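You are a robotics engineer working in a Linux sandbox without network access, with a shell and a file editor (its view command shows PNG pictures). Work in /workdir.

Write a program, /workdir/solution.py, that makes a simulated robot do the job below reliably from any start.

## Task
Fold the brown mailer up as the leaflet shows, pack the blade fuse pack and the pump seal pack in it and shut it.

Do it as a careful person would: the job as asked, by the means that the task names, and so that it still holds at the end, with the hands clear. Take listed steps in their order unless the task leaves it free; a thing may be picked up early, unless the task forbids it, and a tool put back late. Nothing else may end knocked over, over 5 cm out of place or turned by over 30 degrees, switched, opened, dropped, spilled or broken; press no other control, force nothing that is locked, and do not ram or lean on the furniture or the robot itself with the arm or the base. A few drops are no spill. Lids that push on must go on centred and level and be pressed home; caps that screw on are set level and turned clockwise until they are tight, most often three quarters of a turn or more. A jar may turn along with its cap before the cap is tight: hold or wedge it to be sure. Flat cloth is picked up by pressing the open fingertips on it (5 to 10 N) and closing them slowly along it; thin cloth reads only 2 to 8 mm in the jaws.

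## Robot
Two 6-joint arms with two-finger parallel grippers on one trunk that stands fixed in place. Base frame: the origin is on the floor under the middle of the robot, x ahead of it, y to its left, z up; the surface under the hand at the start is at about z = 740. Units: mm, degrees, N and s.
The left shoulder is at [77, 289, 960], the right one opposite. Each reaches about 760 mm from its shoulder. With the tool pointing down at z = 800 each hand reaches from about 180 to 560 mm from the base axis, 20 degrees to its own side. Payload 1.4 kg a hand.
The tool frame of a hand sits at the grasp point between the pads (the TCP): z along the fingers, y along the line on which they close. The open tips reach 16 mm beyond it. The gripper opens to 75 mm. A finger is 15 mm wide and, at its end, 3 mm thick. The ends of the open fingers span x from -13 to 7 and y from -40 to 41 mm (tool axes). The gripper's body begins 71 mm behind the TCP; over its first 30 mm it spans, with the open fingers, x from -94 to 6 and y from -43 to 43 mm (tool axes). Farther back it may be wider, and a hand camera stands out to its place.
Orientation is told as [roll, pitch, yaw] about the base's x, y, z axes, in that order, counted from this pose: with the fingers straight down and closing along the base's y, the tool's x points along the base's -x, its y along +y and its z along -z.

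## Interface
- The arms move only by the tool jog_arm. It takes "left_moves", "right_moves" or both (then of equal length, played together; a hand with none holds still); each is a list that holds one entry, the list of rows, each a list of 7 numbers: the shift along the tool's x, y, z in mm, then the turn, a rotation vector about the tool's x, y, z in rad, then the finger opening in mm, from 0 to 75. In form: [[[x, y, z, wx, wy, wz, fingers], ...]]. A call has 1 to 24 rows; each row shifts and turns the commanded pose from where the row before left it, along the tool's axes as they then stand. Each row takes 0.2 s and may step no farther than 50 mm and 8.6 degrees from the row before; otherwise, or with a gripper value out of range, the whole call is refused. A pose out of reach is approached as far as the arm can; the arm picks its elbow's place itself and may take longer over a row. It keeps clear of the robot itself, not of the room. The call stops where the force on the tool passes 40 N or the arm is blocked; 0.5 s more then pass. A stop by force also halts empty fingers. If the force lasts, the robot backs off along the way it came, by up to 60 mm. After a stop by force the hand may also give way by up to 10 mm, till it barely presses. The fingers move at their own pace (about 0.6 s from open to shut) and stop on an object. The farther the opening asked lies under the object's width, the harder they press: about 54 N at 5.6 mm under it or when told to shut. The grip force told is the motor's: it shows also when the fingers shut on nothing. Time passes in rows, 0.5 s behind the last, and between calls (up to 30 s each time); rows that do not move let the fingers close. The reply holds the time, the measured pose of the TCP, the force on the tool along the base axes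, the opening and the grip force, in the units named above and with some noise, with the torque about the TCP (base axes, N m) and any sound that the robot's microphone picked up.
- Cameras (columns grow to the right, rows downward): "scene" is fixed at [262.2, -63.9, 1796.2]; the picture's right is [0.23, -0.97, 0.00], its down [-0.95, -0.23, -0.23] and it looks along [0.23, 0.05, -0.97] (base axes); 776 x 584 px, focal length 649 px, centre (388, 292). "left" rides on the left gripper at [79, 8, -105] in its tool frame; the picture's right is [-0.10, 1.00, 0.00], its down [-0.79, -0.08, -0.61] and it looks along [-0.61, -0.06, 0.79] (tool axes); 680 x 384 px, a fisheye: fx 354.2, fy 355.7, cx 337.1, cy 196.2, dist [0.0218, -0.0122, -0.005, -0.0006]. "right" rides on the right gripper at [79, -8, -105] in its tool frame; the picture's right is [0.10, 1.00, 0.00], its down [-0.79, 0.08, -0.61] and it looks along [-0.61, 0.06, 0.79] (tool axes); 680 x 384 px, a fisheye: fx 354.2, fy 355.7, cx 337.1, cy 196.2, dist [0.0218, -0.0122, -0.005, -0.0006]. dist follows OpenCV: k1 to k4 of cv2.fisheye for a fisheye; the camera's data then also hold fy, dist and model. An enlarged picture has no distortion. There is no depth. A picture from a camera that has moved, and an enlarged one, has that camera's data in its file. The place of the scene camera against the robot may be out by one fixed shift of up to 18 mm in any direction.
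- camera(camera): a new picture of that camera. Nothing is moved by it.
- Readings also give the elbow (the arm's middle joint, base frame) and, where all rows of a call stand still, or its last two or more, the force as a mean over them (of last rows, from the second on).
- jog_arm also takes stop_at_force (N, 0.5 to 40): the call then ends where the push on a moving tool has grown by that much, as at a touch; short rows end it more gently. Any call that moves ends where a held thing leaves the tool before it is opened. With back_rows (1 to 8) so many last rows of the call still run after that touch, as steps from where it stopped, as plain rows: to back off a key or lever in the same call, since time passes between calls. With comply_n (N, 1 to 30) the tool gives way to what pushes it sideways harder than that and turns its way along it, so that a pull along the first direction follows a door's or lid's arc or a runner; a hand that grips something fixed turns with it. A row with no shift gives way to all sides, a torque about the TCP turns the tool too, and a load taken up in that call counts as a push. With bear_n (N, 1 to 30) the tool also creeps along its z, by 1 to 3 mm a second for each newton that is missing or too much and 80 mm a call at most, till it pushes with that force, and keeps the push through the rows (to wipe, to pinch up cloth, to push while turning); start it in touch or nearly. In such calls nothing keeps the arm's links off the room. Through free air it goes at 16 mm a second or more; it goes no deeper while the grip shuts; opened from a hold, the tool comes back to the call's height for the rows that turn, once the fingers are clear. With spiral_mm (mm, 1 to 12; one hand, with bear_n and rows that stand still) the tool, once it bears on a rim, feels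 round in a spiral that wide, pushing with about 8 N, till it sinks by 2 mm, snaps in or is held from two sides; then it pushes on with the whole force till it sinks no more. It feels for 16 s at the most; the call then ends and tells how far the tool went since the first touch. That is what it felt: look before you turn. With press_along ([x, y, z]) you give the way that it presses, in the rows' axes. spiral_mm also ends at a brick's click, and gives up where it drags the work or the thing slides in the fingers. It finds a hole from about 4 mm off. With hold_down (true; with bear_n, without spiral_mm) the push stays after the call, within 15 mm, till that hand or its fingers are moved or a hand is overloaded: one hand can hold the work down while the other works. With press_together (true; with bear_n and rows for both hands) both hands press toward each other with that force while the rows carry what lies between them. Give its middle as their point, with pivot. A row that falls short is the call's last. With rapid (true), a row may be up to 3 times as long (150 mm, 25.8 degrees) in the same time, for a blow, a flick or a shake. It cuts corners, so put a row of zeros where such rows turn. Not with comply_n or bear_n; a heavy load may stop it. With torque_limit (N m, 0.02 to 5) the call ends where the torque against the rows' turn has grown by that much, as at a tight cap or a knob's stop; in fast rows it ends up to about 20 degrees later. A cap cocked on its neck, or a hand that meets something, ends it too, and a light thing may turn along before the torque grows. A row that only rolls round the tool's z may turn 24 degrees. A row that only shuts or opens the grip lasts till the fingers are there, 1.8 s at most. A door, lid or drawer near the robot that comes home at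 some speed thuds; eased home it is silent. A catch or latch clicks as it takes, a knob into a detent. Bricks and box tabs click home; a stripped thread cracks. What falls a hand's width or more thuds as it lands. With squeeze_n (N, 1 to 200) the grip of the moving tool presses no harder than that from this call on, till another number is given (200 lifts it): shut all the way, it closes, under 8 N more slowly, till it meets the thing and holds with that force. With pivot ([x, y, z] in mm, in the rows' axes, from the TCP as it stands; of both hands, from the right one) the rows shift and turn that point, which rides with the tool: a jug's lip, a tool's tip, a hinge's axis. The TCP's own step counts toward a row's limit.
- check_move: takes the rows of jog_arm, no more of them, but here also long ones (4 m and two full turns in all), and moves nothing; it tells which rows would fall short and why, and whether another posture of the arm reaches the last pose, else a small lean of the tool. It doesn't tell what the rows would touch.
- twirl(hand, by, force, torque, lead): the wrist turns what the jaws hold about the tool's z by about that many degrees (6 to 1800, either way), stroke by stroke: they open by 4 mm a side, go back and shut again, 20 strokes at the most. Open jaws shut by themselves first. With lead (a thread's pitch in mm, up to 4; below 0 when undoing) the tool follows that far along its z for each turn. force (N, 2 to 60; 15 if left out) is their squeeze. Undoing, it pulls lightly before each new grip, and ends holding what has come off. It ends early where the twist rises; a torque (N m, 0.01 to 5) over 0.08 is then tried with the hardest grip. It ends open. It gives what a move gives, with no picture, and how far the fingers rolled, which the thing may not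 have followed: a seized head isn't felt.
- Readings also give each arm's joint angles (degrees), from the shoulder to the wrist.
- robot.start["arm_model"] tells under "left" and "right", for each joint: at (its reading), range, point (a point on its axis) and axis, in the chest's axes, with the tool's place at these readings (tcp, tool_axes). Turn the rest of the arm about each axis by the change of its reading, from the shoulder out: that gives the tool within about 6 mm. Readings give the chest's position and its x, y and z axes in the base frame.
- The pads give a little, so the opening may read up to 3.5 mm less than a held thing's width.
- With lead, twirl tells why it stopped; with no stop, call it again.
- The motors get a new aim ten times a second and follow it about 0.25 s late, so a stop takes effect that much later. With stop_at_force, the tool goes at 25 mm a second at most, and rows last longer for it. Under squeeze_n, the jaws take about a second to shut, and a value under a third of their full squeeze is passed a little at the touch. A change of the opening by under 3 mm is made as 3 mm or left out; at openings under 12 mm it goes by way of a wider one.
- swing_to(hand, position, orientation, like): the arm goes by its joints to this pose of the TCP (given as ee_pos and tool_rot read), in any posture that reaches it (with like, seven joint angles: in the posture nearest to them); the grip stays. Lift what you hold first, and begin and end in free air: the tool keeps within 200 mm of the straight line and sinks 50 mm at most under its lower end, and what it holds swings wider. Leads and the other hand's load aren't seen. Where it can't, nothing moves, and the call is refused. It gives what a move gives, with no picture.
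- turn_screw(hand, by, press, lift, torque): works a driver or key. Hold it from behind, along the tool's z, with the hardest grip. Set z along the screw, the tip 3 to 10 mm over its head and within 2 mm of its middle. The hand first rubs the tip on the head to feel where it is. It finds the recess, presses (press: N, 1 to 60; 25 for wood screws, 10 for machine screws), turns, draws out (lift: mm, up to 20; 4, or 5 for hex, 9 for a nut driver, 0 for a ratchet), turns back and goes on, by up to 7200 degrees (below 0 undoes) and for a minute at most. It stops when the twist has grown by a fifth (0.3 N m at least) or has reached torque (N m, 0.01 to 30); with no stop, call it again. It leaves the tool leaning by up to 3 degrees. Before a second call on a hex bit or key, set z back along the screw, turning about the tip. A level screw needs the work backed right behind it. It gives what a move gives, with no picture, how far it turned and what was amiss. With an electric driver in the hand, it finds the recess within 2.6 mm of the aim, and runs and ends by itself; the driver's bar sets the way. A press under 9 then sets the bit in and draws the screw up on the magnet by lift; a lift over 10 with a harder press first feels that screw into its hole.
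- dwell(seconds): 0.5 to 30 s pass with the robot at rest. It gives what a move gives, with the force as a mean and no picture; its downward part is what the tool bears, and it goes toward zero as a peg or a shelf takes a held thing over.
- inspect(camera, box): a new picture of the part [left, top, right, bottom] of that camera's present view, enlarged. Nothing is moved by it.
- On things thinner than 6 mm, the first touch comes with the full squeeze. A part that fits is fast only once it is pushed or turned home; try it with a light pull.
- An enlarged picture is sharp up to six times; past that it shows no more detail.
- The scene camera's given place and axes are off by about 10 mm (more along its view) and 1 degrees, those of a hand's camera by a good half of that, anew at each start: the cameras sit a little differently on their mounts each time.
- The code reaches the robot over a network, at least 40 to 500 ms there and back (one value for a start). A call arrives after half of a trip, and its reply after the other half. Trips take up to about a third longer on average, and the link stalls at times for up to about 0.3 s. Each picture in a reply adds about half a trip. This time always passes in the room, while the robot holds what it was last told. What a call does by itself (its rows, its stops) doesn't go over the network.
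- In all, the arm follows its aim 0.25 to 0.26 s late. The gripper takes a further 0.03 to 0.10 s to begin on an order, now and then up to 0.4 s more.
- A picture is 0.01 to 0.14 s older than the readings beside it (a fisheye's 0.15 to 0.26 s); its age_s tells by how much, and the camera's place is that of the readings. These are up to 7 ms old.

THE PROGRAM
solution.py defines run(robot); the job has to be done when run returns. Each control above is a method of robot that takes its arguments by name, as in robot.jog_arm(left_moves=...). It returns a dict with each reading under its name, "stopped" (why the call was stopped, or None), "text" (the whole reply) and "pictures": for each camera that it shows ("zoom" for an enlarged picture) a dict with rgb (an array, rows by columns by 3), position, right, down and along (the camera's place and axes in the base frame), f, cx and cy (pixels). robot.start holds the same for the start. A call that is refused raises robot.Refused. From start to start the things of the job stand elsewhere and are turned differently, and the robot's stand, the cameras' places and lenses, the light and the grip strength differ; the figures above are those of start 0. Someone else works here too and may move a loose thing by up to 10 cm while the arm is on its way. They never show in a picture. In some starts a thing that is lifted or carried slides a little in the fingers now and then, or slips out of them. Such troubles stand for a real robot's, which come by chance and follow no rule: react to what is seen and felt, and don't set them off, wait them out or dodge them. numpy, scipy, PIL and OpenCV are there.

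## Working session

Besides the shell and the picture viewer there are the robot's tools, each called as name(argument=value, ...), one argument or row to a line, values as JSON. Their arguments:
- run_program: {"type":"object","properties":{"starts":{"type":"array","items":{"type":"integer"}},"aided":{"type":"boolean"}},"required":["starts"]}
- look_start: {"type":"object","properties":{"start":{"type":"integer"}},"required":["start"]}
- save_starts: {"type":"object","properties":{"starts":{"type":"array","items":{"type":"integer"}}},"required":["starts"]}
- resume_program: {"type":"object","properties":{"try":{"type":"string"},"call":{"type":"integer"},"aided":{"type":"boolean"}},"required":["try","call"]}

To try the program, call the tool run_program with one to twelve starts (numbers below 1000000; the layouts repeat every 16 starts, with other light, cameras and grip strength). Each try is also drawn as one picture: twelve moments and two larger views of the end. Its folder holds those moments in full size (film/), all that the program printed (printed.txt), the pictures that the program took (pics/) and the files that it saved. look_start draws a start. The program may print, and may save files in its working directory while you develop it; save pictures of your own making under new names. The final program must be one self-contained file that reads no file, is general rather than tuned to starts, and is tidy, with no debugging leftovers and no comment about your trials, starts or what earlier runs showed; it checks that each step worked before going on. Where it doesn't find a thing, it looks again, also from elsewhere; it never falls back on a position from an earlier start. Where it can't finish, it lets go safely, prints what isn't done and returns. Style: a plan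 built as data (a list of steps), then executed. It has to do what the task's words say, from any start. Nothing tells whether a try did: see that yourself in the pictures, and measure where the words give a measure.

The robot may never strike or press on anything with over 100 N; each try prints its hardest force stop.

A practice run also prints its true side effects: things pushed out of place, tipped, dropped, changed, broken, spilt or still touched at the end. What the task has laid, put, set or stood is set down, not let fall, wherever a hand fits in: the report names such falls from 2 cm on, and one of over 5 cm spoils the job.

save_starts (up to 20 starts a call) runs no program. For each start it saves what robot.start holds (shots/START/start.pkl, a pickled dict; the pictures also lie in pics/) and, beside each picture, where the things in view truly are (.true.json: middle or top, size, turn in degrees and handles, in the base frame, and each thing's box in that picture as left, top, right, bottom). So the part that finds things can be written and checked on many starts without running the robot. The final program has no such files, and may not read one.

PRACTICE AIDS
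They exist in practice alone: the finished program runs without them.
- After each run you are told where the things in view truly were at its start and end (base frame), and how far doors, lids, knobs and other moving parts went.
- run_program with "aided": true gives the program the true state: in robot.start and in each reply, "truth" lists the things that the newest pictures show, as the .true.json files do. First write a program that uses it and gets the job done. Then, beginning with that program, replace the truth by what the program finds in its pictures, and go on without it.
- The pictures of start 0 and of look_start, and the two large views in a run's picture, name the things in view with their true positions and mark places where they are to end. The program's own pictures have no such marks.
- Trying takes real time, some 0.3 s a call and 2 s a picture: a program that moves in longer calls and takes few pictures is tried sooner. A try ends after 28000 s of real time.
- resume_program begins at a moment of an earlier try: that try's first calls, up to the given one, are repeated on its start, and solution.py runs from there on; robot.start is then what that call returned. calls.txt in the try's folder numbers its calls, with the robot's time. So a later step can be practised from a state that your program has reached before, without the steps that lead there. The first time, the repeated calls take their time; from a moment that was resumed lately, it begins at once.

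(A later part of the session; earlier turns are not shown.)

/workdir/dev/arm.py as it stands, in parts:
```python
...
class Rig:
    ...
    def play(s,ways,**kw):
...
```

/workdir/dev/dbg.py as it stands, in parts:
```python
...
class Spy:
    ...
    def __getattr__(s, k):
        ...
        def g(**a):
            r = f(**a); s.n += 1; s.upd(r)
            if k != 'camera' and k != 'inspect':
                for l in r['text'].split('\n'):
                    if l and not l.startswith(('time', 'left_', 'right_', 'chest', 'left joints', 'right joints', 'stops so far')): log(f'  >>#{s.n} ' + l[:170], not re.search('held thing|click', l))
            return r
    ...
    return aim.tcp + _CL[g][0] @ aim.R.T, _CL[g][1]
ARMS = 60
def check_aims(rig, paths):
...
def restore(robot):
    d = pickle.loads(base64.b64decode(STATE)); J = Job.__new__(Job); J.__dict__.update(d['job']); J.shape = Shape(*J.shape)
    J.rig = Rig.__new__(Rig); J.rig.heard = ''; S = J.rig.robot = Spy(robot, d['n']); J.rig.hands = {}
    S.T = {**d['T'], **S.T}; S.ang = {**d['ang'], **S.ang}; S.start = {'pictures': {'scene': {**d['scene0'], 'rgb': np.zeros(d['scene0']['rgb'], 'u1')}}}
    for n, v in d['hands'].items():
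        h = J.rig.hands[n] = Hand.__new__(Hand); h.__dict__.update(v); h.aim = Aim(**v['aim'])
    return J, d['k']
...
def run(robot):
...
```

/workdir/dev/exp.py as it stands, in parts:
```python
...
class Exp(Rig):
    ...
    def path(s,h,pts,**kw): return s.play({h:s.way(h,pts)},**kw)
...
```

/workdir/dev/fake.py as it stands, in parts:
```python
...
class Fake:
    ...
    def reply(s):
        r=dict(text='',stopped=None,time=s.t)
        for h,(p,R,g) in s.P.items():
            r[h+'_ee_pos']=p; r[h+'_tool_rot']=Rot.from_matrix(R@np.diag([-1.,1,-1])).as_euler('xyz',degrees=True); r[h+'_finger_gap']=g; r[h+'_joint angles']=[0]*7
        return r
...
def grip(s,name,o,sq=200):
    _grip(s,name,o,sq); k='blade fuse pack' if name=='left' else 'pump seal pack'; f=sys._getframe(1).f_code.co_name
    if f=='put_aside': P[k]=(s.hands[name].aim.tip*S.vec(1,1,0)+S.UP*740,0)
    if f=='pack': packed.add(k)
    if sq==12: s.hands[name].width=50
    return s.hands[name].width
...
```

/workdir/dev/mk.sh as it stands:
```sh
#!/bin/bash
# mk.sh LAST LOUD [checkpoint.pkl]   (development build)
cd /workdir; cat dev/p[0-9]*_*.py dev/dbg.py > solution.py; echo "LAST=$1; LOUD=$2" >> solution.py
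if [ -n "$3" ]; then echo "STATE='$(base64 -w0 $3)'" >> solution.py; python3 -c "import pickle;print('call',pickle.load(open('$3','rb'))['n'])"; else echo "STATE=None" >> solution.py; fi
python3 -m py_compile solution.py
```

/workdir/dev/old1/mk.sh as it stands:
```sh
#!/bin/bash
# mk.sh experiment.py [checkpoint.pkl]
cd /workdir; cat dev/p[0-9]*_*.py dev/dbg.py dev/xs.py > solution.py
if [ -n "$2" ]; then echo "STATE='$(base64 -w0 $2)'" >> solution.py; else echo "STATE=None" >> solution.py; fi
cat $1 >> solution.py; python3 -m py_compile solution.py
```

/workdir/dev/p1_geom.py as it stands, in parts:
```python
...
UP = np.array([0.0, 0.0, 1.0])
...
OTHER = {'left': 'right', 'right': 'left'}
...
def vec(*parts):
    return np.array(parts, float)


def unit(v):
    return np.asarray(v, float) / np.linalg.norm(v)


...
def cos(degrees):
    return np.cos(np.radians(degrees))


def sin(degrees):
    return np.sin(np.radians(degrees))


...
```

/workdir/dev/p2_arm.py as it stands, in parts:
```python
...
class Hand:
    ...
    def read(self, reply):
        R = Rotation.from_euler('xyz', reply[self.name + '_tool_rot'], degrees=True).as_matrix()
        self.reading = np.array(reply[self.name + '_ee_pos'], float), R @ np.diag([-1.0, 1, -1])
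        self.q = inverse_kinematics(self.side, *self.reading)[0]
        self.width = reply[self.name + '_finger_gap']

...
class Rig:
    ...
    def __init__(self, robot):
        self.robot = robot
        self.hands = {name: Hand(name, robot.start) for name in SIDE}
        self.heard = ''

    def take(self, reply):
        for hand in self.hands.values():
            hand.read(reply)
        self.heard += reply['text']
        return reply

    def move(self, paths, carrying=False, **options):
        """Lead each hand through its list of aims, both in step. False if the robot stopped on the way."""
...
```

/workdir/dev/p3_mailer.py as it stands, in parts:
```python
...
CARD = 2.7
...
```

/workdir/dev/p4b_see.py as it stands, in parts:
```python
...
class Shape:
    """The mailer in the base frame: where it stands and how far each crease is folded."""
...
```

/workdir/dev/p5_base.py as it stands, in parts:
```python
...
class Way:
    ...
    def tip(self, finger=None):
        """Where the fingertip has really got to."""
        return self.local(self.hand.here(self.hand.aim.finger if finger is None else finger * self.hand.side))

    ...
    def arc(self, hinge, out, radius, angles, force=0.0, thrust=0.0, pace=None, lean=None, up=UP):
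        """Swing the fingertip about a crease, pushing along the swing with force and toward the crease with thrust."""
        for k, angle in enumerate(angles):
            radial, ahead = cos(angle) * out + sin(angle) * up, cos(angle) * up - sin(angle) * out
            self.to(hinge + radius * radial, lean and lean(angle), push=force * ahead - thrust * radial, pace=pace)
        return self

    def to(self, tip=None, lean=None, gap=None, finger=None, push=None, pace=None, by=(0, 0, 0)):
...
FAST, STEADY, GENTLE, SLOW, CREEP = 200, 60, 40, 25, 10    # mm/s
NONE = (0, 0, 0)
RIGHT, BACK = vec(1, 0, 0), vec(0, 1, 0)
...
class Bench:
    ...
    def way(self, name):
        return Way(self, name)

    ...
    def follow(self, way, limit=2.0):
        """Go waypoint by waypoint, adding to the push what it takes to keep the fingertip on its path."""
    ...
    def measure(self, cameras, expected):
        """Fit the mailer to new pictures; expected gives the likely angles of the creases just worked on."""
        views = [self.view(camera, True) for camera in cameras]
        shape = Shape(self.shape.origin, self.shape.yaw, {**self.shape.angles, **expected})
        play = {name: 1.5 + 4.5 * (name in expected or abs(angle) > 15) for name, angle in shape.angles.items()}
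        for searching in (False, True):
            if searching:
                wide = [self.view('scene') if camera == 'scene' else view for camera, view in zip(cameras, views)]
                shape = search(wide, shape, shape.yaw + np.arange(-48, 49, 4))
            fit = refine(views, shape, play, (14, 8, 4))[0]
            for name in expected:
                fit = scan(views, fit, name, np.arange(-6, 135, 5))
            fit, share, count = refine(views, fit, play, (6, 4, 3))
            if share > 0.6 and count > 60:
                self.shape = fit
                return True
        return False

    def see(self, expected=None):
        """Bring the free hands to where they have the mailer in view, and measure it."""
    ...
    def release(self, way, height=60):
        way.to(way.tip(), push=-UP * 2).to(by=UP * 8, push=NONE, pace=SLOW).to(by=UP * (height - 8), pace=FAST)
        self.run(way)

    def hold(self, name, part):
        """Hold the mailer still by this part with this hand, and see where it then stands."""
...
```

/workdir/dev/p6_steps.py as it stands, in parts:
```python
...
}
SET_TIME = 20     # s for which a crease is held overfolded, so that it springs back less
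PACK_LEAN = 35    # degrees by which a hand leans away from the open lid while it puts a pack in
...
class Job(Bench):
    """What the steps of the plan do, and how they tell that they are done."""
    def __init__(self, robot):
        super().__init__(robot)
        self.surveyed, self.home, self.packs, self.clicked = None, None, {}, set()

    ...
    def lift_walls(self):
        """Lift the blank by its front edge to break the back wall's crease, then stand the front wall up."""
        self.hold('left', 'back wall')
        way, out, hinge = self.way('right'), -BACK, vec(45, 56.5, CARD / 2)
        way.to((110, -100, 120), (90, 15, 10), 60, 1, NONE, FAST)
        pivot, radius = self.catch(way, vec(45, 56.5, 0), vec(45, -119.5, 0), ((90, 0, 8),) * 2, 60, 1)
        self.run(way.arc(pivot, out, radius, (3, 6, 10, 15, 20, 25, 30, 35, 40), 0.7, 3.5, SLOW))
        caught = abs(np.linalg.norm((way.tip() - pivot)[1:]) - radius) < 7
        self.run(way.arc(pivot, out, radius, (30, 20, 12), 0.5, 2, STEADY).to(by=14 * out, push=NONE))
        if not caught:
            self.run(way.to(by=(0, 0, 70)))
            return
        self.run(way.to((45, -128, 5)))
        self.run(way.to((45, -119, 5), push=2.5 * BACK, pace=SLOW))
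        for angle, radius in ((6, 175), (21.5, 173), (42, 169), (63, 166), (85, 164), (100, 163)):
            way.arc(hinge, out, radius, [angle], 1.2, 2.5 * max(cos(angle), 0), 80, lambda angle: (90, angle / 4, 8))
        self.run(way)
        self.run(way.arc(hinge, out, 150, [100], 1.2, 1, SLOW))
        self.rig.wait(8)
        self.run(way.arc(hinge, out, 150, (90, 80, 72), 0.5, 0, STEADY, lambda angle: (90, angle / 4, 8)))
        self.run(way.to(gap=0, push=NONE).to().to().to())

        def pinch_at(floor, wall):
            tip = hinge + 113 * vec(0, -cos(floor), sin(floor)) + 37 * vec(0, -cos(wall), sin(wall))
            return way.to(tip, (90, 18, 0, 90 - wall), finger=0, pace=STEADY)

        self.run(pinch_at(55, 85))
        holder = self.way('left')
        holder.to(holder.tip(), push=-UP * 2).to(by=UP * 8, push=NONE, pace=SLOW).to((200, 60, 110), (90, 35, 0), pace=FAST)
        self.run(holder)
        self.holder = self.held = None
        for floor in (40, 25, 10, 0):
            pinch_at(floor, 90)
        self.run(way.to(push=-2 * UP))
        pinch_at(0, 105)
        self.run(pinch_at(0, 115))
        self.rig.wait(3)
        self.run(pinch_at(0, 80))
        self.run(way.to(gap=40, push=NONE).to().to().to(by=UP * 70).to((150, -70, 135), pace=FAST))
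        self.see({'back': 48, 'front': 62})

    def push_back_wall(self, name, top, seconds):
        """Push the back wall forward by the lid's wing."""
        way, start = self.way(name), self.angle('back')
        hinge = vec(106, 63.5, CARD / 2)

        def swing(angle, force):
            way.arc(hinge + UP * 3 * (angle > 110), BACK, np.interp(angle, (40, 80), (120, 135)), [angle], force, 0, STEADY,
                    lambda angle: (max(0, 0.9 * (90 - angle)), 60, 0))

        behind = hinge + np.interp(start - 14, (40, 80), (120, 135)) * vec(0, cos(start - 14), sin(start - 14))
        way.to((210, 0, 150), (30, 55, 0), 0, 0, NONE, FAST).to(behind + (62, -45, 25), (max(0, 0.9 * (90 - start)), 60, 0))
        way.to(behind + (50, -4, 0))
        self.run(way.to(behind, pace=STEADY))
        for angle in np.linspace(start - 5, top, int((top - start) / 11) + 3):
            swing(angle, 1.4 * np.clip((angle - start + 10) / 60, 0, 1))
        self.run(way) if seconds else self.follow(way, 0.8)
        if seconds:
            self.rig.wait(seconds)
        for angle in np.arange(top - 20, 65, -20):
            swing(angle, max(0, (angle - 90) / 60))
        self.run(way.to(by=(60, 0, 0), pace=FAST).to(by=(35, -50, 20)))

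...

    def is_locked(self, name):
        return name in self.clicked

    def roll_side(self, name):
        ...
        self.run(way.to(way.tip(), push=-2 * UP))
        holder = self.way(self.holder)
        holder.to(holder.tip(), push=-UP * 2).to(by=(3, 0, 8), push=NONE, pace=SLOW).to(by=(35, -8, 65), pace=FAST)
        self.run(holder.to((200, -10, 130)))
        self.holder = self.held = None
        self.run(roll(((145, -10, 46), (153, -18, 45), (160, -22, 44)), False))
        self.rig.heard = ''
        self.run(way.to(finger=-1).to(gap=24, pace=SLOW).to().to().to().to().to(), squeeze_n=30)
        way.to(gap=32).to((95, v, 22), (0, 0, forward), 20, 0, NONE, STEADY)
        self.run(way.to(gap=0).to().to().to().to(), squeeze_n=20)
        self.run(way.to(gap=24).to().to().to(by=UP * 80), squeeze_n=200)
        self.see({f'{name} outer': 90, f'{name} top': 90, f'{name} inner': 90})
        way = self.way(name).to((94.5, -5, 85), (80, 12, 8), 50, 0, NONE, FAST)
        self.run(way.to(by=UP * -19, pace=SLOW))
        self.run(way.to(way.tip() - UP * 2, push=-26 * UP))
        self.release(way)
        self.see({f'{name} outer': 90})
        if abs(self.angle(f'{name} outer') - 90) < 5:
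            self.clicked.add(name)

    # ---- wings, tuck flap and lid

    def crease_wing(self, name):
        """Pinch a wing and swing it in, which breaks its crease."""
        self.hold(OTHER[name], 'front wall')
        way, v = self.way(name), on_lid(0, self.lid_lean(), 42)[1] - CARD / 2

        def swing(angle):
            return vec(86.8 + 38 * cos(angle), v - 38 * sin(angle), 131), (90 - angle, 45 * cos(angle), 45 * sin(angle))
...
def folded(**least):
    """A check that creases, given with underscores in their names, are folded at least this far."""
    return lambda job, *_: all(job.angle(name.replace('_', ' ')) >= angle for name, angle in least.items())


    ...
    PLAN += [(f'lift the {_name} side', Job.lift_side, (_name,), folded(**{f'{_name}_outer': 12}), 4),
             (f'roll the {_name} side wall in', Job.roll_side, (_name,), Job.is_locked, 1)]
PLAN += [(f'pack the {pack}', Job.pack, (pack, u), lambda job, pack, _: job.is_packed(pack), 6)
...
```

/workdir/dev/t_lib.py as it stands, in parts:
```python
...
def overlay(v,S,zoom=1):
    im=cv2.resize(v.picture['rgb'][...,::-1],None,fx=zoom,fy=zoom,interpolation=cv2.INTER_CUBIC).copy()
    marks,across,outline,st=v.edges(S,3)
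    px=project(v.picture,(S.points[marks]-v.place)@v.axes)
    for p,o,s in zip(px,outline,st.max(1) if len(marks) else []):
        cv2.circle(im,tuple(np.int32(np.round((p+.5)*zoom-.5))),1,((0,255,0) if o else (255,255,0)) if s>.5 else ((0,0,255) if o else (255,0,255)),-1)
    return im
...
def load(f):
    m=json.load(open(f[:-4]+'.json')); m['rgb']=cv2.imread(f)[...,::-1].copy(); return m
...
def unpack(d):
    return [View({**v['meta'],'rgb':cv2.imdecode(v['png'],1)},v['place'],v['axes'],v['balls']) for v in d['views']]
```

```bash
cd /workdir && python3 - <<'E'
p='dev/p6_steps.py'; s=open(p).read()
s=s.replace("self.run(way.arc(pivot, out, radius, (3, 6, 10, 15, 20, 25, 30, 35, 40), 0.7, 3.5, SLOW))",
"self.run(way.arc(pivot, out, radius, (3, 6, 10, 15, 20, 25, 30, 35, 40), 0.7, 3.5, SLOW,\n                         lambda angle: (90, min(angle - 3, 22), 8)))")
s=s.replace(", 80, lambda angle: (90, angle / 4, 8))",", 80)")
s=s.replace("0.5, 0, STEADY, lambda angle: (90, angle / 4, 8)))","0.5, 0, STEADY))")
s=s.replace("(90, 18, 0, 90 - wall)","(90, 22, 0, 90 - wall)")
old=s[s.index("        way.to(gap=32).to((95, v, 22)"):s.index("        self.see({f'{name} outer': 90, f'{name} top': 90")]
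new='''        self.run(way.to(gap=32).to((95, v, 30), (0, 0, forward), 20, 0, NONE, STEADY))
        self.rig.grip(name, 0, 10)
        for f in (10, 18, 26):
            self.run(way.to(way.tip(), push=-f * UP))
        self.run(way.to(way.tip(), push=-3 * UP))
        self.rig.grip(name, 60)
        self.run(way.to(by=UP * 80, push=NONE))
'''
s=s.replace(old,new)
open(p,'w').write(s)
p='dev/p5_base.py'; s=open(p).read()
s=s.replace("""STEADY))
        self.rig.move(paths)
        for _ in range(3):""","""STEADY))
            path[-1].tip += min(6, np.linalg.norm(path[-1].tip - path[0].tip)) * unit(path[-1].tip - path[-2].tip)
        self.rig.move(paths)
        for _ in range(2):""")
open(p,'w').write(s)
p='dev/dbg.py'; s=open(p).read(); s=s.replace("ARMS = 60","ARMS = 42"); open(p,'w').write(s)
E
dev/mk.sh 7 0 runs/062_start3/ck_06.pkl; python3 dev/fake.py 3 2>&1 | cut -c1-120; dev/mk.sh 99 0 runs/062_start12/ck_18.pkl
```

```text
call 143
steps 6  t=84
call 348
```

resume_program(
  try="062_start12",
  call=348,
  aided=true,
)

```text
start 12: the program ran to its end; ended at 746 s after 40 calls; force stops 0; side effects: none; picture: runs/063_start12/film.png
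truly, at the start (base frame, mm): brown mailer middle [423.0, -52.0, 741.0], turned -79.0 degrees; blade fuse pack middle [403.0, 315.0, 749.0], turned -10.0 degrees; brown mailer inside top [427.0, -51.0, 743.0], turned -79.0 degrees; pump seal pack middle [416.0, -358.0, 749.0], turned -89.0 degrees; brown mailer right front ear middle [360.0, -186.0, 741.0], turned to -0.0 degrees (shut 90.0, open 0.0); brown mailer left front ear middle [316.0, 50.0, 741.0], turned to -0.0 degrees (shut 90.0, open 0.0); brown mailer left wall top middle [393.0, 110.0, 741.0], turned to 0.0 degrees (shut 90.0, open 0.0); brown mailer left outer wall middle [399.0, 76.0, 741.0], turned to -0.0 degrees (shut 90.0, open 0.0); brown mailer left inner wall middle [386.0, 144.0, 741.0], turned to 0.0 degrees (shut 90.0, open 0.0); brown mailer right outer wall middle [447.0, -180.0, 741.0], turned to -0.0 degrees (shut 90.0, open 0.0); brown mailer right wall top middle [454.0, -214.0, 741.0], turned to 0.0 degrees (shut 90.0, open 0.0); brown mailer front wall middle [337.0, -68.0, 741.0], turned to 0.0 degrees (shut 90.0, open 0.0); brown mailer right inner wall middle [460.0, -248.0, 741.0], turned to 0.0 degrees (shut 90.0, open 0.0); brown mailer left back ear middle [486.0, 82.0, 741.0], turned to 0.0 degrees (shut 90.0, open 0.0); brown mailer right back ear middle [531.0, -154.0, 741.0], turned to 0.0 degrees (shut 90.0, open 0.0); brown mailer back wall middle [510.0, -35.0, 741.0], turned to -0.0 degrees (shut 90.0, open 0.0)
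truly, at the end (base frame, mm): brown mailer middle [365.0, -19.0, 741.0], turned -88.0 degrees; blade fuse pack middle [459.0, 385.0, 749.0], turned 1.0 degrees; brown mailer inside top [369.0, -18.0, 743.0], turned -88.0 degrees; pump seal pack middle [416.0, -358.0, 749.0], turned -89.0 degrees; brown mailer right wall top middle [371.0, -155.0, 794.0], turned to 49.2 degrees (shut 90.0, open 0.0); brown mailer right inner wall middle [369.0, -124.0, 805.0], turned to 65.4 degrees (shut 90.0, open 0.0); brown mailer left inner wall middle [357.0, 180.0, 742.0], turned to 0.2 degrees (shut 90.0, open 0.0); brown mailer left lid wing middle [426.0, 94.0, 859.0], turned to 0.3 degrees (shut 90.0, open 0.0); brown mailer right lid wing middle [435.0, -126.0, 859.0], turned to 1.4 degrees (shut 90.0, open 0.0); brown mailer left wall top middle [358.0, 146.0, 742.0], turned to -0.3 degrees (shut 90.0, open 0.0); brown mailer right outer wall middle [370.0, -136.0, 766.0], turned to 51.8 degrees (shut 90.0, open 0.0); brown mailer left front ear middle [327.0, 74.0, 774.0], turned to 91.3 degrees (shut 90.0, open 0.0); brown mailer right front ear middle [334.0, -117.0, 774.0], turned to 86.0 degrees (shut 90.0, open 0.0); brown mailer left outer wall middle [360.0, 111.0, 742.0], turned to 0.1 degrees (shut 90.0, open 0.0); brown mailer left back ear middle [397.0, 79.0, 775.0], turned to 86.3 degrees (shut 90.0, open 0.0); brown mailer right back ear middle [404.0, -113.0, 775.0], turned to 88.2 degrees (shut 90.0, open 0.0)
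truly, parts that move: brown mailer right front ear turns from 90 (shut) to 0 (open) degrees: -0 at the start, -11.5 to 151.3 on the way, 86 at the end; brown mailer left front ear turns from 90 (shut) to 0 (open) degrees: -0 at the start, -11.5 to 153.3 on the way, 91.3 at the end; brown mailer left wall top turns from 90 (shut) to 0 (open) degrees: 0 at the start, -0.4 to 0.1 on the way, -0.3 at the end; brown mailer left outer wall turns from 90 (shut) to 0 (open) degrees: -0 at the start, -0 to 1.2 on the way, 0.1 at the end; brown mailer left inner wall turns from 90 (shut) to 0 (open) degrees: 0 at the start, 0 to 0.4 on the way, 0.2 at the end; brown mailer right outer wall turns from 90 (shut) to 0 (open) degrees: -0 at the start, -0 to 90.5 on the way, 51.8 at the end; brown mailer right wall top turns from 90 (shut) to 0 (open) degrees: 0 at the start, -0.4 to 89.2 on the way, 49.2 at the end; brown mailer front wall turns from 90 (shut) to 0 (open) degrees: 0 at the start, 0 to 141.9 on the way, 84.1 at the end
FAILED 18 roll the right side wall in call 388: could not roll the right side wall in | ['F=86 B=81 lid=7 eFL=91 eBL=87 eFR=86 eBR=91(86) oR=53 tR=24(49) iR=89(64)', 'oR=53 tR=24(49) iR=89(65)']
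steps 18  t=745
```

```bash
cd /workdir; d=$(ls -d runs/* | tail -1); sed -n '/^18 roll/,/^19/p' $d/log.txt | cut -c1-150 | tail -24; grep -v '^      \.' $d/log.txt | sed -n '/^19/,$p' | cut -c1-150
```

```text
      .360 roll_side r[46 -17 41] e[-2 2 1] p[0.2 0.8 -1.8] g54 | tR=77 iR=46 B=83 | 371 -11 -87
  !! roll_side:1361 arms 16  wp0
      .361 roll_side r[56 -15 31] e[-1 4 0] p[0.4 0.6 -1.6] g43 | tR=82 iR=57 | 371 -11 -87
  !! roll_side:1364 arms 15  wp0
      .362 roll_side r[55 -16 30] e[-0 -0 -1] p[0 0 -2] g43 |  | 371 -11 -87
  !! roll_side:1367 arms 22  wp0
      .363 roll_side l[200 -4 131] e[0 6 1] p[-0 0 0] g32 |  | 371 -11 -87
      .364 roll_side r[68 -22 19] e[-7 -3 -3] p[0 0 -2] g41 | tR=89 iR=73 | 366 -7 -89
  >>#365 stopped in row 7 (right hand): the held thing left the tool; the commanded pose is now the measured one
      .367 roll_side r[108 -22 33] e[-3 -0 -4] p[0 0 -2] g22 | tR=70 iR=110 | 370 -10 -90
      .368 roll_side r[101 -21 31] e[6 -2 1] p[0 0 0] g21 | iR=96 | 368 -23 -87
      .372 roll_side r[95 -21 29] e[1 -2 -2] p[0  0 -10] g9 | iR=110 | 369 -12 -87
      .373 roll_side r[96 -22 28] e[1 -1 -1] p[0  0 -18] g9 |  | 369 -12 -87
      .374 roll_side r[98 -26 26] e[2 -4 -2] p[0  0 -26] g9 |  | 369 -12 -87
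      .375 roll_side r[96 -20 30] e[-2 6 3] p[0 0 -3] g9 |  | 369 -12 -87
      .377 roll_side r[95 -24 109] e[-2 2 2] p[0 0 0] g60 | eFR=86 oR=52 tR=49 iR=64 eBR=86 | 365 -19 -88
      .378 see l[197 -35 123] e[2 -5 -12] p[-0 0 0] g0 r[196 -33 132] e[1 -3 -3] p[0 0 0] g0 |  | 365 -19 -88
   #381 368,-20,-88 d3,-1,-0 q0.86/378 F=86 B=81 lid=7 eFL=91 eBL=87 eFR=86 eBR=91(86) oR=53 tR=24(49) iR=89(64)
      .382 roll_side r[92 -8 73] e[-2 -3 7] p[0 0 0] g50 | iR=67 | 365 -19 -88
      .383 roll_side r[92 -12 71] e[-1 -4 -0] p[0  0 -26] g50 |  | 365 -19 -88
      .384 release r[89 -5 137] e[-3 7 6] p[0 0 0] g50 | eBR=88 | 365 -19 -88
      .385 see r[198 -31 132] e[3 -1 -3] p[0 0 0] g0 |  | 365 -19 -88
   #388 368,-20,-88 d3,-1,-0 q0.85/373 oR=53 tR=24(49) iR=89(65)
FAILED 18 roll the right side wall in call 388: could not roll the right side wall in | ['F=86 B=81 lid=7 eFL=91 eBL=87 eFR=86 eBR=91(86) oR=53 tR=24(
```

```bash
cd /workdir && python3 - <<'E'
p='dev/p6_steps.py'; s=open(p).read()
old=s[s.index("        self.run(way.to(gap=32).to((95, v, 30)"):s.index("        self.see({f'{name} outer': 90, f'{name} top': 90")]
new='''        self.rig.grip(name, 0, 25)
        corner = vec(99.7, v, 64.4)

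        def astride(lean, depth):
            gap = (9.5 + depth * sin(lean)) / cos(lean)
            return vec(depth * sin(lean) - gap / 2 * cos(lean), 0, -depth * cos(lean) - gap / 2 * sin(lean))

        depth = 30
        corner = way.tip() - astride(22, depth)
        for lean in (22, 25, 28, 31, 34, 37):
            self.run(way.to(corner + astride(lean, depth), (0, -lean, forward), push=-7 * UP, pace=SLOW).to())
            if 'click' in self.rig.heard:
                break
        self.run(way.to(way.tip(), push=-2 * UP))
        self.rig.grip(name, 60)
        self.run(way.to(by=(-12, 0, 35), push=NONE, pace=STEADY).to(by=UP * 45, lean=(0, 0, forward)))
'''
s=s.replace(old,new)
open(p,'w').write(s)
E
dev/mk.sh 19 0 runs/062_start12/ck_18.pkl; python3 dev/fake.py 12 2>&1 | cut -c1-120
```

```text
call 348
  !! roll_side:1361 hands 9  wp0 R finger L finger
  !! roll_side:1361 arms 39  wp0
  !! roll_side:1361 hands 10  wp0 R finger L finger
  !! roll_side:1361 arms 23  wp0
  !! roll_side:1361 arms 16  wp0
  !! roll_side:1364 arms 16  wp0
  !! roll_side:1367 arms 16  wp0
steps 18  t=54
```

resume_program(
  try="062_start12",
  call=348,
  aided=true,
)

```text
start 12: the program ran to its end; ended at 748 s after 41 calls; force stops 0; side effects: none; picture: runs/064_start12/film.png
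truly, at the start (base frame, mm): brown mailer middle [423.0, -52.0, 741.0], turned -79.0 degrees; blade fuse pack middle [403.0, 315.0, 749.0], turned -10.0 degrees; brown mailer inside top [427.0, -51.0, 743.0], turned -79.0 degrees; pump seal pack middle [416.0, -358.0, 749.0], turned -89.0 degrees; brown mailer right front ear middle [360.0, -186.0, 741.0], turned to -0.0 degrees (shut 90.0, open 0.0); brown mailer left front ear middle [316.0, 50.0, 741.0], turned to -0.0 degrees (shut 90.0, open 0.0); brown mailer left wall top middle [393.0, 110.0, 741.0], turned to 0.0 degrees (shut 90.0, open 0.0); brown mailer left outer wall middle [399.0, 76.0, 741.0], turned to -0.0 degrees (shut 90.0, open 0.0); brown mailer left inner wall middle [386.0, 144.0, 741.0], turned to 0.0 degrees (shut 90.0, open 0.0); brown mailer right outer wall middle [447.0, -180.0, 741.0], turned to -0.0 degrees (shut 90.0, open 0.0); brown mailer right wall top middle [454.0, -214.0, 741.0], turned to 0.0 degrees (shut 90.0, open 0.0); brown mailer front wall middle [337.0, -68.0, 741.0], turned to 0.0 degrees (shut 90.0, open 0.0); brown mailer right inner wall middle [460.0, -248.0, 741.0], turned to 0.0 degrees (shut 90.0, open 0.0); brown mailer left back ear middle [486.0, 82.0, 741.0], turned to 0.0 degrees (shut 90.0, open 0.0); brown mailer right back ear middle [531.0, -154.0, 741.0], turned to 0.0 degrees (shut 90.0, open 0.0); brown mailer back wall middle [510.0, -35.0, 741.0], turned to -0.0 degrees (shut 90.0, open 0.0)
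truly, at the end (base frame, mm): brown mailer middle [385.0, 35.0, 741.0], turned -95.0 degrees; blade fuse pack middle [459.0, 385.0, 749.0], turned 1.0 degrees; brown mailer inside top [389.0, 35.0, 743.0], turned -95.0 degrees; pump seal pack middle [416.0, -358.0, 749.0], turned -89.0 degrees; brown mailer left lid wing middle [448.0, 141.0, 860.0], turned to 0.3 degrees (shut 90.0, open 0.0); brown mailer right lid wing middle [430.0, -79.0, 860.0], turned to 1.4 degrees (shut 90.0, open 0.0); brown mailer left inner wall middle [401.0, 234.0, 743.0], turned to 0.2 degrees (shut 90.0, open 0.0); brown mailer right wall top middle [377.0, -60.0, 805.0], turned to 83.2 degrees (shut 90.0, open 0.0); brown mailer left wall top middle [398.0, 200.0, 742.0], turned to -0.2 degrees (shut 90.0, open 0.0); brown mailer left front ear middle [360.0, 132.0, 773.0], turned to 91.5 degrees (shut 90.0, open 0.0); brown mailer left outer wall middle [395.0, 165.0, 742.0], turned to 0.6 degrees (shut 90.0, open 0.0); brown mailer right outer wall middle [377.0, -63.0, 773.0], turned to 89.6 degrees (shut 90.0, open 0.0); brown mailer right front ear middle [345.0, -57.0, 773.0], turned to 89.5 degrees (shut 90.0, open 0.0); brown mailer left back ear middle [425.0, 129.0, 773.0], turned to 86.4 degrees (shut 90.0, open 0.0); brown mailer right inner wall middle [378.0, -56.0, 774.0], turned to 96.1 degrees (shut 90.0, open 0.0); brown mailer right back ear middle [410.0, -62.0, 773.0], turned to 89.5 degrees (shut 90.0, open 0.0)
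truly, parts that move: brown mailer right front ear turns from 90 (shut) to 0 (open) degrees: -0 at the start, -0 to 90.8 on the way, 89.5 at the end; brown mailer left front ear turns from 90 (shut) to 0 (open) degrees: -0 at the start, -0 to 91.7 on the way, 91.5 at the end; brown mailer left wall top turns from 90 (shut) to 0 (open) degrees: 0 at the start, -0.2 to 0 on the way, -0.2 at the end; brown mailer left outer wall turns from 90 (shut) to 0 (open) degrees: -0 at the start, -0 to 0.6 on the way, 0.6 at the end; brown mailer left inner wall turns from 90 (shut) to 0 (open) degrees: 0 at the start, 0 to 0.3 on the way, 0.2 at the end; brown mailer right outer wall turns from 90 (shut) to 0 (open) degrees: -0 at the start, -0 to 90.5 on the way, 89.6 at the end; brown mailer right wall top turns from 90 (shut) to 0 (open) degrees: 0 at the start, 0 to 89 on the way, 83.2 at the end; brown mailer front wall turns from 90 (shut) to 0 (open) degrees: 0 at the start, 0 to 87.8 on the way, 87.8 at the end
FAILED 18 roll the right side wall in call 389: could not roll the right side wall in | ['F=86 B=82 lid=7 eFL=90 eBL=88 eFR=85(90) eBR=91 oR=89 tR=73(76) iR=102', 'B=88 oR=96(90) tR=74(83) iR=103(96)']
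steps 18  t=747
```

```bash
cd /workdir; d=$(ls -d runs/* | tail -1); sed -n '/^18 roll/,/^19/p' $d/log.txt | grep -v '!!' | cut -c1-150 | tail -n +16
```

```text
      .363 roll_side l[200 -3 131] e[0 7 1] p[-0 0 0] g32 |  | 371 -11 -87
      .364 roll_side r[68 -22 20] e[-7 -3 -3] p[0 0 -2] g40 | tR=89 iR=74 | 366 -7 -89
  >>#365 stopped in row 6 (right hand): the held thing left the tool; the commanded pose is now the measured one
      .367 roll_side r[106 -21 33] e[-6 0 -4] p[0 0 -2] g23 | tR=69 iR=110 | 370 -8 -90
      .370 roll_side r[83 -17 29] e[-11  1 -4] p[0 0 -7] g20 | iR=112 | 375 4 -91
      .371 roll_side r[76 -16 29] e[-19  2 -4] p[0 0 -7] g20 |  | 378 11 -91
      .372 roll_side r[70 -16 29] e[-25  2 -4] p[0 0 -7] g21 | tR=71 iR=109 | 379 16 -92
      .373 roll_side r[69 -16 29] e[-26  3 -3] p[0 0 -7] g23 |  | 380 18 -93
      .374 roll_side r[69 -17 29] e[-27  2 -3] p[0 0 -7] g25 | tR=74 iR=106 | 380 19 -93
      .375 roll_side r[66 -16 29] e[-30  3 -3] p[0 0 -7] g27 | tR=75 iR=105 | 382 22 -94
      .376 roll_side r[51 -13 34] e[-15  3  5] p[0 0 -2] g28 |  | 385 36 -95 tilt1
      .378 roll_side r[56 -13 111] e[2 2 3] p[0 0 0] g60 |  | 385 35 -94
      .379 see l[197 -34 124] e[2 -4 -11] p[-0 0 0] g0 r[197 -32 132] e[2 -2 -3] p[0 0 0] g0 |  | 385 35 -94
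   #382 389,34,-95 d4,-1,-1 q0.91/365 F=86 B=82 lid=7 eFL=90 eBL=88 eFR=85(90) eBR=91 oR=89 tR=73(76) iR=102
      .383 roll_side r[95 -13 72] e[1 -8 6] p[0 0 0] g50 | tR=78 iR=101 | 385 35 -94
  >>#384 heard: click, click
      .384 roll_side r[97 -20 68] e[2 -7 -2] p[0  0 -26] g50 | tR=83 F=88 iR=98 B=88 | 385 35 -94
      .385 release r[92 -13 135] e[-5 7 7] p[0 0 0] g50 |  | 385 35 -95
      .386 see l[196 -34 125] e[1 -4 -10] p[-0 0 0] g0 r[197 -30 134] e[2 -0 -1] p[0 0 0] g0 |  | 385 35 -95
   #389 388,35,-95 d3,-0,0 q0.92/365 B=88 oR=96(90) tR=74(83) iR=103(96)
FAILED 18 roll the right side wall in call 389: could not roll the right side wall in | ['F=86 B=82 lid=7 eFL=90 eBL=88 eFR=85(90) eBR=91 oR=89 tR=73(
```

```bash
cd /workdir && python3 - <<'E'
p='dev/p6_steps.py'; s=open(p).read()
old=s[s.index("    def is_locked(self, name):"):s.index("    # ---- wings, tuck flap and lid")]
new='''    def raise_side(self, way, v, forward):
        """Bring a side wall upright, with the inner finger over its inner half; the angle at which that half then is."""
        base, start = vec(98.3, v, CARD / 2), self.angle(f'{way.name} outer')
        curl = self.angle(f'{way.name} top') + self.angle(f'{way.name} inner')
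        if curl < 60:
            way.to((255, v, 95), (0, 48, forward), 0, 0, NONE, FAST).to((250, v, 25)).to((235, v, 14), pace=STEADY)
            way.to((208, v, 14)).arc(base, RIGHT, 110, [20], 0.2).arc(base, RIGHT, 110, (35, 50), 0.5)
            self.run(way.to(gap=75, finger=1).to().to())
            self.follow(way.arc(base, RIGHT, 110, (62, 76, 88), 0.8))
            return 0
        for k, angle in enumerate(np.linspace(start, 90, 5)):
            tip = base + sum(length * vec(cos(angle + more), 0, sin(angle + more))
                             for length, more in ((63, 0), (6.8, curl * 0.43), (44, curl)))
            if not k:
                self.run(way.to(tip + UP * 55, (0, 18, forward), 75, 1, NONE, FAST).to(tip + UP * 4, pace=STEADY))
            way.to(tip, (0, 18 - 2 * k, forward), push=(-0.4 * k, 0, -2.2), pace=GENTLE)
        self.follow(way)
        return curl

    def roll_side(self, name):
        """Raise a side wall, roll its inner half over the ears and work its tabs into the slots."""
        self.hold(OTHER[name], 'floor')
        way, v, forward = self.way(name), -19, 20

        def roll(rows, held):
            for angle, out, radius in rows:
                push = vec(min(-2.2 * cos(angle), -0.5), 0, -2.2 * sin(angle)) if held else -2 * UP
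                tip = vec(95 - 5 * np.clip((angle - 70) / 30, 0, 1) - radius * sin(angle), v, 64 + radius * cos(angle))
                gap = (100 - tip[0]) * cos(out) + (66 - tip[2]) * sin(max(0, -out)) + max(0, (130 - angle) / 4)
                way.to(tip, (0, out, forward), min(75, gap) if angle > 100 else 75, 1, push, GENTLE)
            return way

        def astride(lean, depth=30):
            """The middle between the fingertips, from the wall's top, when they clamp the wall at this lean."""
            gap = (9.5 + depth * sin(lean)) / cos(lean)
            return vec(depth * sin(lean) - gap / 2 * cos(lean), 0, -depth * cos(lean) - gap / 2 * sin(lean))

        start = min(self.raise_side(way, v, forward), 125)
        rolled = self.follow(roll([row for row in ROLL if row[0] > start], True))
        self.run(way.to(way.tip(), push=-2 * UP))
        holder = self.way(self.holder)
        holder.to(holder.tip(), push=-UP * 2).to(by=(3, 0, 8), push=NONE, pace=SLOW).to(by=(35, -8, 65), pace=FAST)
        self.run(holder.to((200, -10, 130)))
        self.holder = self.held = None
        self.rig.clicks = 0
        if rolled:
            self.run(roll(((145, -10, 46), (153, -18, 45), (160, -22, 44)), False))
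            self.run(way.to(finger=-1).to(gap=24, pace=SLOW).to().to().to().to().to(), squeeze_n=30)
            self.rig.grip(name, 0, 20)
            top = way.tip() - astride(22)
            for lean, outward in ((22, 1), (26, 2), (30, 2.6), (34, 2.8), (38, 3))[:SKIP.pop() if SKIP else 9]:
                self.run(way.to(top + astride(lean), (0, -lean, forward), push=(outward, 0, -7), pace=SLOW).to())
            self.rig.grip(name, 60)
        self.run(way.to(way.tip(), push=NONE).to(by=(-12, 0, 35), pace=STEADY).to(by=UP * 45, lean=(0, 0, forward)))
        self.see({f'{name} outer': 90, f'{name} top': 78, f'{name} inner': 102})

    def is_locked(self, name):
        return name in self.locked

    def lock_side(self, name):
        """Press on the top of a side wall till its tabs click home."""
        way = self.way(name).to((94.5, -5, 90), (80, -2, 8), 50, 0, NONE, FAST)
        self.run(way.to().to().to(by=UP * -21, pace=SLOW))
        self.run(way.to(way.tip() - UP * 2, push=-27 * UP).to())
        self.release(way)
        if self.rig.clicks:
            self.locked.add(name)
        self.see({f'{name} outer': 90})

'''
s=s.replace(old,new)
s=s.replace("SET_TIME = 20 ","""ROLL = (    # angle of the inner side wall from upright, outward lean of the tool and reach of the fingertip on that wall
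    (15, 41, 46), (33, 34, 46), (52, 26, 47), (72, 18, 49), (90, 12, 49), (105, 8, 49), (120, 4, 48), (135, 2, 47))
SKIP = [0]
SET_TIME = 20 """)
s=s.replace("self.surveyed, self.home, self.packs, self.clicked = None, None, {}, set()","self.surveyed, self.home, self.packs = None, None, {}")
s=s.replace("""(f'roll the {_name} side wall in', Job.roll_side, (_name,), Job.is_locked, 1)]""","""(f'roll the {_name} side wall in', Job.roll_side, (_name,), folded(**{f'{_name}_outer': 78}), 4),
             (f'lock the {_name} side wall', Job.lock_side, (_name,), Job.is_locked, 3)]""")
open(p,'w').write(s)
p='dev/p2_arm.py'; s=open(p).read()
s=s.replace("self.heard = ''","self.clicks = 0").replace("self.heard += reply['text']","self.clicks += reply['text'].count('click')")
open(p,'w').write(s)
p='dev/p5_base.py'; s=open(p).read()
s=s.replace("        self.holder = self.held = None\n\n    def way","        self.holder = self.held = None\n        self.locked = set()                    # the sides whose walls have clicked home\n\n    def way")
s=s.replace("""        play = {name: 1.5 + 4.5 * (name in expected or abs(angle) > 15) for name, angle in shape.angles.items()}
""","""        play = {name: 1.5 + 4.5 * (name in expected or abs(angle) > 15) for name, angle in shape.angles.items()}
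        for name in (f'{side} {part}' for side in self.locked for part in ('outer', 'top', 'inner', 'front ear', 'back ear')):
            shape, play[name] = shape.folded(name, 90), 0.01
""").replace("            for name in expected:\n","            for name in (name for name in expected if play[name] > 1):\n")
open(p,'w').write(s)
p='dev/dbg.py'; s=open(p).read()
s=s.replace("J.rig.heard = ''","J.rig.clicks = 0; J.__dict__.setdefault('locked', set())")
open(p,'w').write(s)
p='dev/fake.py'; s=open(p).read()
s=s.replace("r=dict(text='',","r=dict(text='click' if sys._getframe(1).f_code.co_name=='jog_arm' else '',")
open(p,'w').write(s)
p='dev/dbg.py'; s=open(p).read()
s=s.replace("if k != 'camera' and k != 'inspect':","if k != 'camera' and k != 'inspect' and not globals().get('FAKE'):")
open(p,'w').write(s)
E
dev/mk.sh 99 0 runs/062_start12/ck_18.pkl; python3 dev/fake.py 12 2>&1 | grep -v 'roll_side.*\(arms\|hands\)' | cut -c1-120
```

```text
call 348
steps 18 19 20 21 22 23 24 25 26 27 28 29 30 31 32 DONE t=480
```

resume_program(
  try="062_start12",
  call=348,
  aided=true,
)

```text
start 12: the program ran to its end; ended at 757 s after 49 calls; force stops 0; side effects: spares box is still touched; picture: runs/065_start12/film.png
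truly, at the start (base frame, mm): brown mailer middle [423.0, -52.0, 741.0], turned -79.0 degrees; blade fuse pack middle [403.0, 315.0, 749.0], turned -10.0 degrees; brown mailer inside top [427.0, -51.0, 743.0], turned -79.0 degrees; pump seal pack middle [416.0, -358.0, 749.0], turned -89.0 degrees; brown mailer right front ear middle [360.0, -186.0, 741.0], turned to -0.0 degrees (shut 90.0, open 0.0); brown mailer left front ear middle [316.0, 50.0, 741.0], turned to -0.0 degrees (shut 90.0, open 0.0); brown mailer left wall top middle [393.0, 110.0, 741.0], turned to 0.0 degrees (shut 90.0, open 0.0); brown mailer left outer wall middle [399.0, 76.0, 741.0], turned to -0.0 degrees (shut 90.0, open 0.0); brown mailer left inner wall middle [386.0, 144.0, 741.0], turned to 0.0 degrees (shut 90.0, open 0.0); brown mailer right outer wall middle [447.0, -180.0, 741.0], turned to -0.0 degrees (shut 90.0, open 0.0); brown mailer right wall top middle [454.0, -214.0, 741.0], turned to 0.0 degrees (shut 90.0, open 0.0); brown mailer front wall middle [337.0, -68.0, 741.0], turned to 0.0 degrees (shut 90.0, open 0.0); brown mailer right inner wall middle [460.0, -248.0, 741.0], turned to 0.0 degrees (shut 90.0, open 0.0); brown mailer left back ear middle [486.0, 82.0, 741.0], turned to 0.0 degrees (shut 90.0, open 0.0); brown mailer right back ear middle [531.0, -154.0, 741.0], turned to 0.0 degrees (shut 90.0, open 0.0); brown mailer back wall middle [510.0, -35.0, 741.0], turned to -0.0 degrees (shut 90.0, open 0.0)
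truly, at the end (base frame, mm): brown mailer middle [396.0, -46.0, 741.0], turned -86.0 degrees; blade fuse pack middle [459.0, 385.0, 749.0], turned 1.0 degrees; brown mailer inside top [400.0, -46.0, 743.0], turned -86.0 degrees; pump seal pack middle [416.0, -358.0, 749.0], turned -89.0 degrees; brown mailer left front ear middle [355.0, 45.0, 774.0], turned to 91.4 degrees (shut 90.0, open 0.0); brown mailer front wall middle [337.0, -51.0, 773.0], turned to 84.3 degrees (shut 90.0, open 0.0); brown mailer back wall middle [459.0, -42.0, 772.0], turned to 77.5 degrees (shut 90.0, open 0.0); brown mailer left back ear middle [427.0, 53.0, 776.0], turned to 86.4 degrees (shut 90.0, open 0.0); brown mailer left outer wall middle [387.0, 83.0, 742.0], turned to 0.0 degrees (shut 90.0, open 0.0); brown mailer right wall top middle [406.0, -183.0, 794.0], turned to 49.9 degrees (shut 90.0, open 0.0); brown mailer right inner wall middle [404.0, -153.0, 806.0], turned to 63.3 degrees (shut 90.0, open 0.0); brown mailer lid middle [472.0, -41.0, 858.0], turned to 6.1 degrees (shut 90.0, open 0.0); brown mailer left wall top middle [384.0, 118.0, 742.0], turned to -0.3 degrees (shut 90.0, open 0.0); brown mailer right front ear middle [369.0, -145.0, 774.0], turned to 86.0 degrees (shut 90.0, open 0.0); brown mailer right back ear middle [442.0, -140.0, 776.0], turned to 86.5 degrees (shut 90.0, open 0.0); brown mailer left lid wing middle [464.0, 69.0, 858.0], turned to 0.3 degrees (shut 90.0, open 0.0)
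truly, parts that move: brown mailer right front ear turns from 90 (shut) to 0 (open) degrees: -0 at the start, -0 to 90.8 on the way, 86 at the end; brown mailer left front ear turns from 90 (shut) to 0 (open) degrees: -0 at the start, -0 to 91.7 on the way, 91.4 at the end; brown mailer left wall top turns from 90 (shut) to 0 (open) degrees: 0 at the start, -0.3 to 0 on the way, -0.3 at the end; brown mailer left outer wall turns from 90 (shut) to 0 (open) degrees: -0 at the start, -0 to 0.1 on the way, 0 at the end; brown mailer left inner wall turns from 90 (shut) to 0 (open) degrees: 0 at the start, 0 to 0.3 on the way, 0.3 at the end; brown mailer right outer wall turns from 90 (shut) to 0 (open) degrees: -0 at the start, -0 to 90.5 on the way, 51.2 at the end; brown mailer right wall top turns from 90 (shut) to 0 (open) degrees: 0 at the start, 0 to 89.1 on the way, 49.9 at the end; brown mailer front wall turns from 90 (shut) to 0 (open) degrees: 0 at the start, 0 to 84.8 on the way, 84.3 at the end
FAILED 18 roll the right side wall in call 397: the left hand gets no hold on the floor | ['oR=54(51) tR=8(50) iR=103(63)', 'tR=8(50) iR=103(63)', 'tR=8(50) iR=103(63)', 'B=77 tR=8(50) iR=103(63)']
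steps 18+  t=756
```

```bash
cd /workdir; d=$(ls -d runs/* | tail -1); grep -v '^      \.\|!!' $d/log.txt | cut -c1-150
```

```text
18 roll the right side wall in call 348 t=685
  >>#365 stopped in row 6 (right hand): the held thing left the tool; the commanded pose is now the measured one
   #375 375,-20,-88 d4,-2,-1 q0.88/379 F=86 B=82 lid=7 eFL=91 eBL=86 eFR=86 eBR=91(86) oR=50(52) tR=8(50) iR=103(64)
   #379 383,-28,-87 d4,-1,-0 q0.94/234 tR=8(50) iR=103(63)
   #384 382,-28,-87 d3,-1,-0 q0.93/433 oR=54(51) tR=8(50) iR=103(63)
   #388 391,-37,-87 d4,-1,-1 q0.94/253 tR=8(50) iR=103(63)
   #393 390,-38,-87 d3,-2,-1 q0.94/441 tR=8(50) iR=103(63)
   #397 399,-47,-86 d3,-1,-0 q0.92/234 B=77 tR=8(50) iR=103(63)
FAILED 18 roll the right side wall in call 397: the left hand gets no hold on the floor | ['oR=54(51) tR=8(50) iR=103(63)', 'tR=8(50) iR=103(63)', 'tR
```

```bash
cd /workdir && sed -n '/#375/,/#393/p' runs/065_start12/log.txt | cut -c1-150; sed -n '/^17/,/#328/p' runs/062_start12/log.txt | cut -c1-150 | tail -6; python3 - <<'E'
exec(open('/workdir/dev/t_lib.py').read())
d=pickle.load(open('runs/065_start12/see_0379.pkl','rb')); S=Shape(*d['after'])
ims=[overlay(v,S) for v in unpack(d)]; h=500
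cv2.imwrite('/tmp/m.png',np.hstack([cv2.resize(i,(int(i.shape[1]*h/i.shape[0]),h)) for i in ims]))
E
```

```text
   #375 375,-20,-88 d4,-2,-1 q0.88/379 F=86 B=82 lid=7 eFL=91 eBL=86 eFR=86 eBR=91(86) oR=50(52) tR=8(50) iR=103(64)
      .376 press l[20 9 8] e[-5 1 8] p[-0 0 0] g32 | B=80 | 378 -26 -87
      .377 press l[26 3 -1] e[6 -6 -7] p[-0  0 -24] g32 |  | 379 -27 -87
   #379 383,-28,-87 d4,-1,-0 q0.94/234 tR=8(50) iR=103(63)
      .380 release l[27 5 99] e[-7 9 -6] p[-0 0 0] g32 |  | 379 -27 -87
      .381 see l[198 -29 127] e[3 1 -8] p[-0 0 0] g0 r[195 -32 134] e[-0 -2 -1] p[0 0 0] g0 |  | 379 -27 -87
   #384 382,-28,-87 d3,-1,-0 q0.93/433 oR=54(51) tR=8(50) iR=103(63)
      .385 press l[20 10 8] e[-5 2 8] p[-0 0 0] g32 |  | 386 -35 -86
      .386 press l[25 5 0] e[5 -5 -6] p[-0  0 -24] g32 | B=78 | 387 -36 -86
   #388 391,-37,-87 d4,-1,-1 q0.94/253 tR=8(50) iR=103(63)
      .389 release l[28  4 102] e[-7 7 -3] p[-0 0 0] g32 |  | 387 -36 -86
      .390 see l[195 -28 126] e[-0 2 -9] p[-0 0 0] g0 |  | 387 -36 -86
   #393 390,-38,-87 d3,-2,-1 q0.94/441 tR=8(50) iR=103(63)
      .320 release r[179 -0 57] e[-2 6 4] p[0 0 0] g64 |  | 367 -7 -87
      .321 see r[194 -29 139] e[-1 1 4] p[0 0 0] g0 |  | 367 -7 -87
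   #324 370,-8,-88 d3,-1,-1 q0.90/391
      .325 press l[20 7 9] e[-5 -1 9] p[-0 0 0] g32 | B=81 | 371 -11 -87
      .326 press l[25 2 3] e[5 -5 -4] p[-0  0 -24] g32 |  | 371 -11 -87
   #328 374,-12,-88 d3,-1,-1 q0.93/238
```

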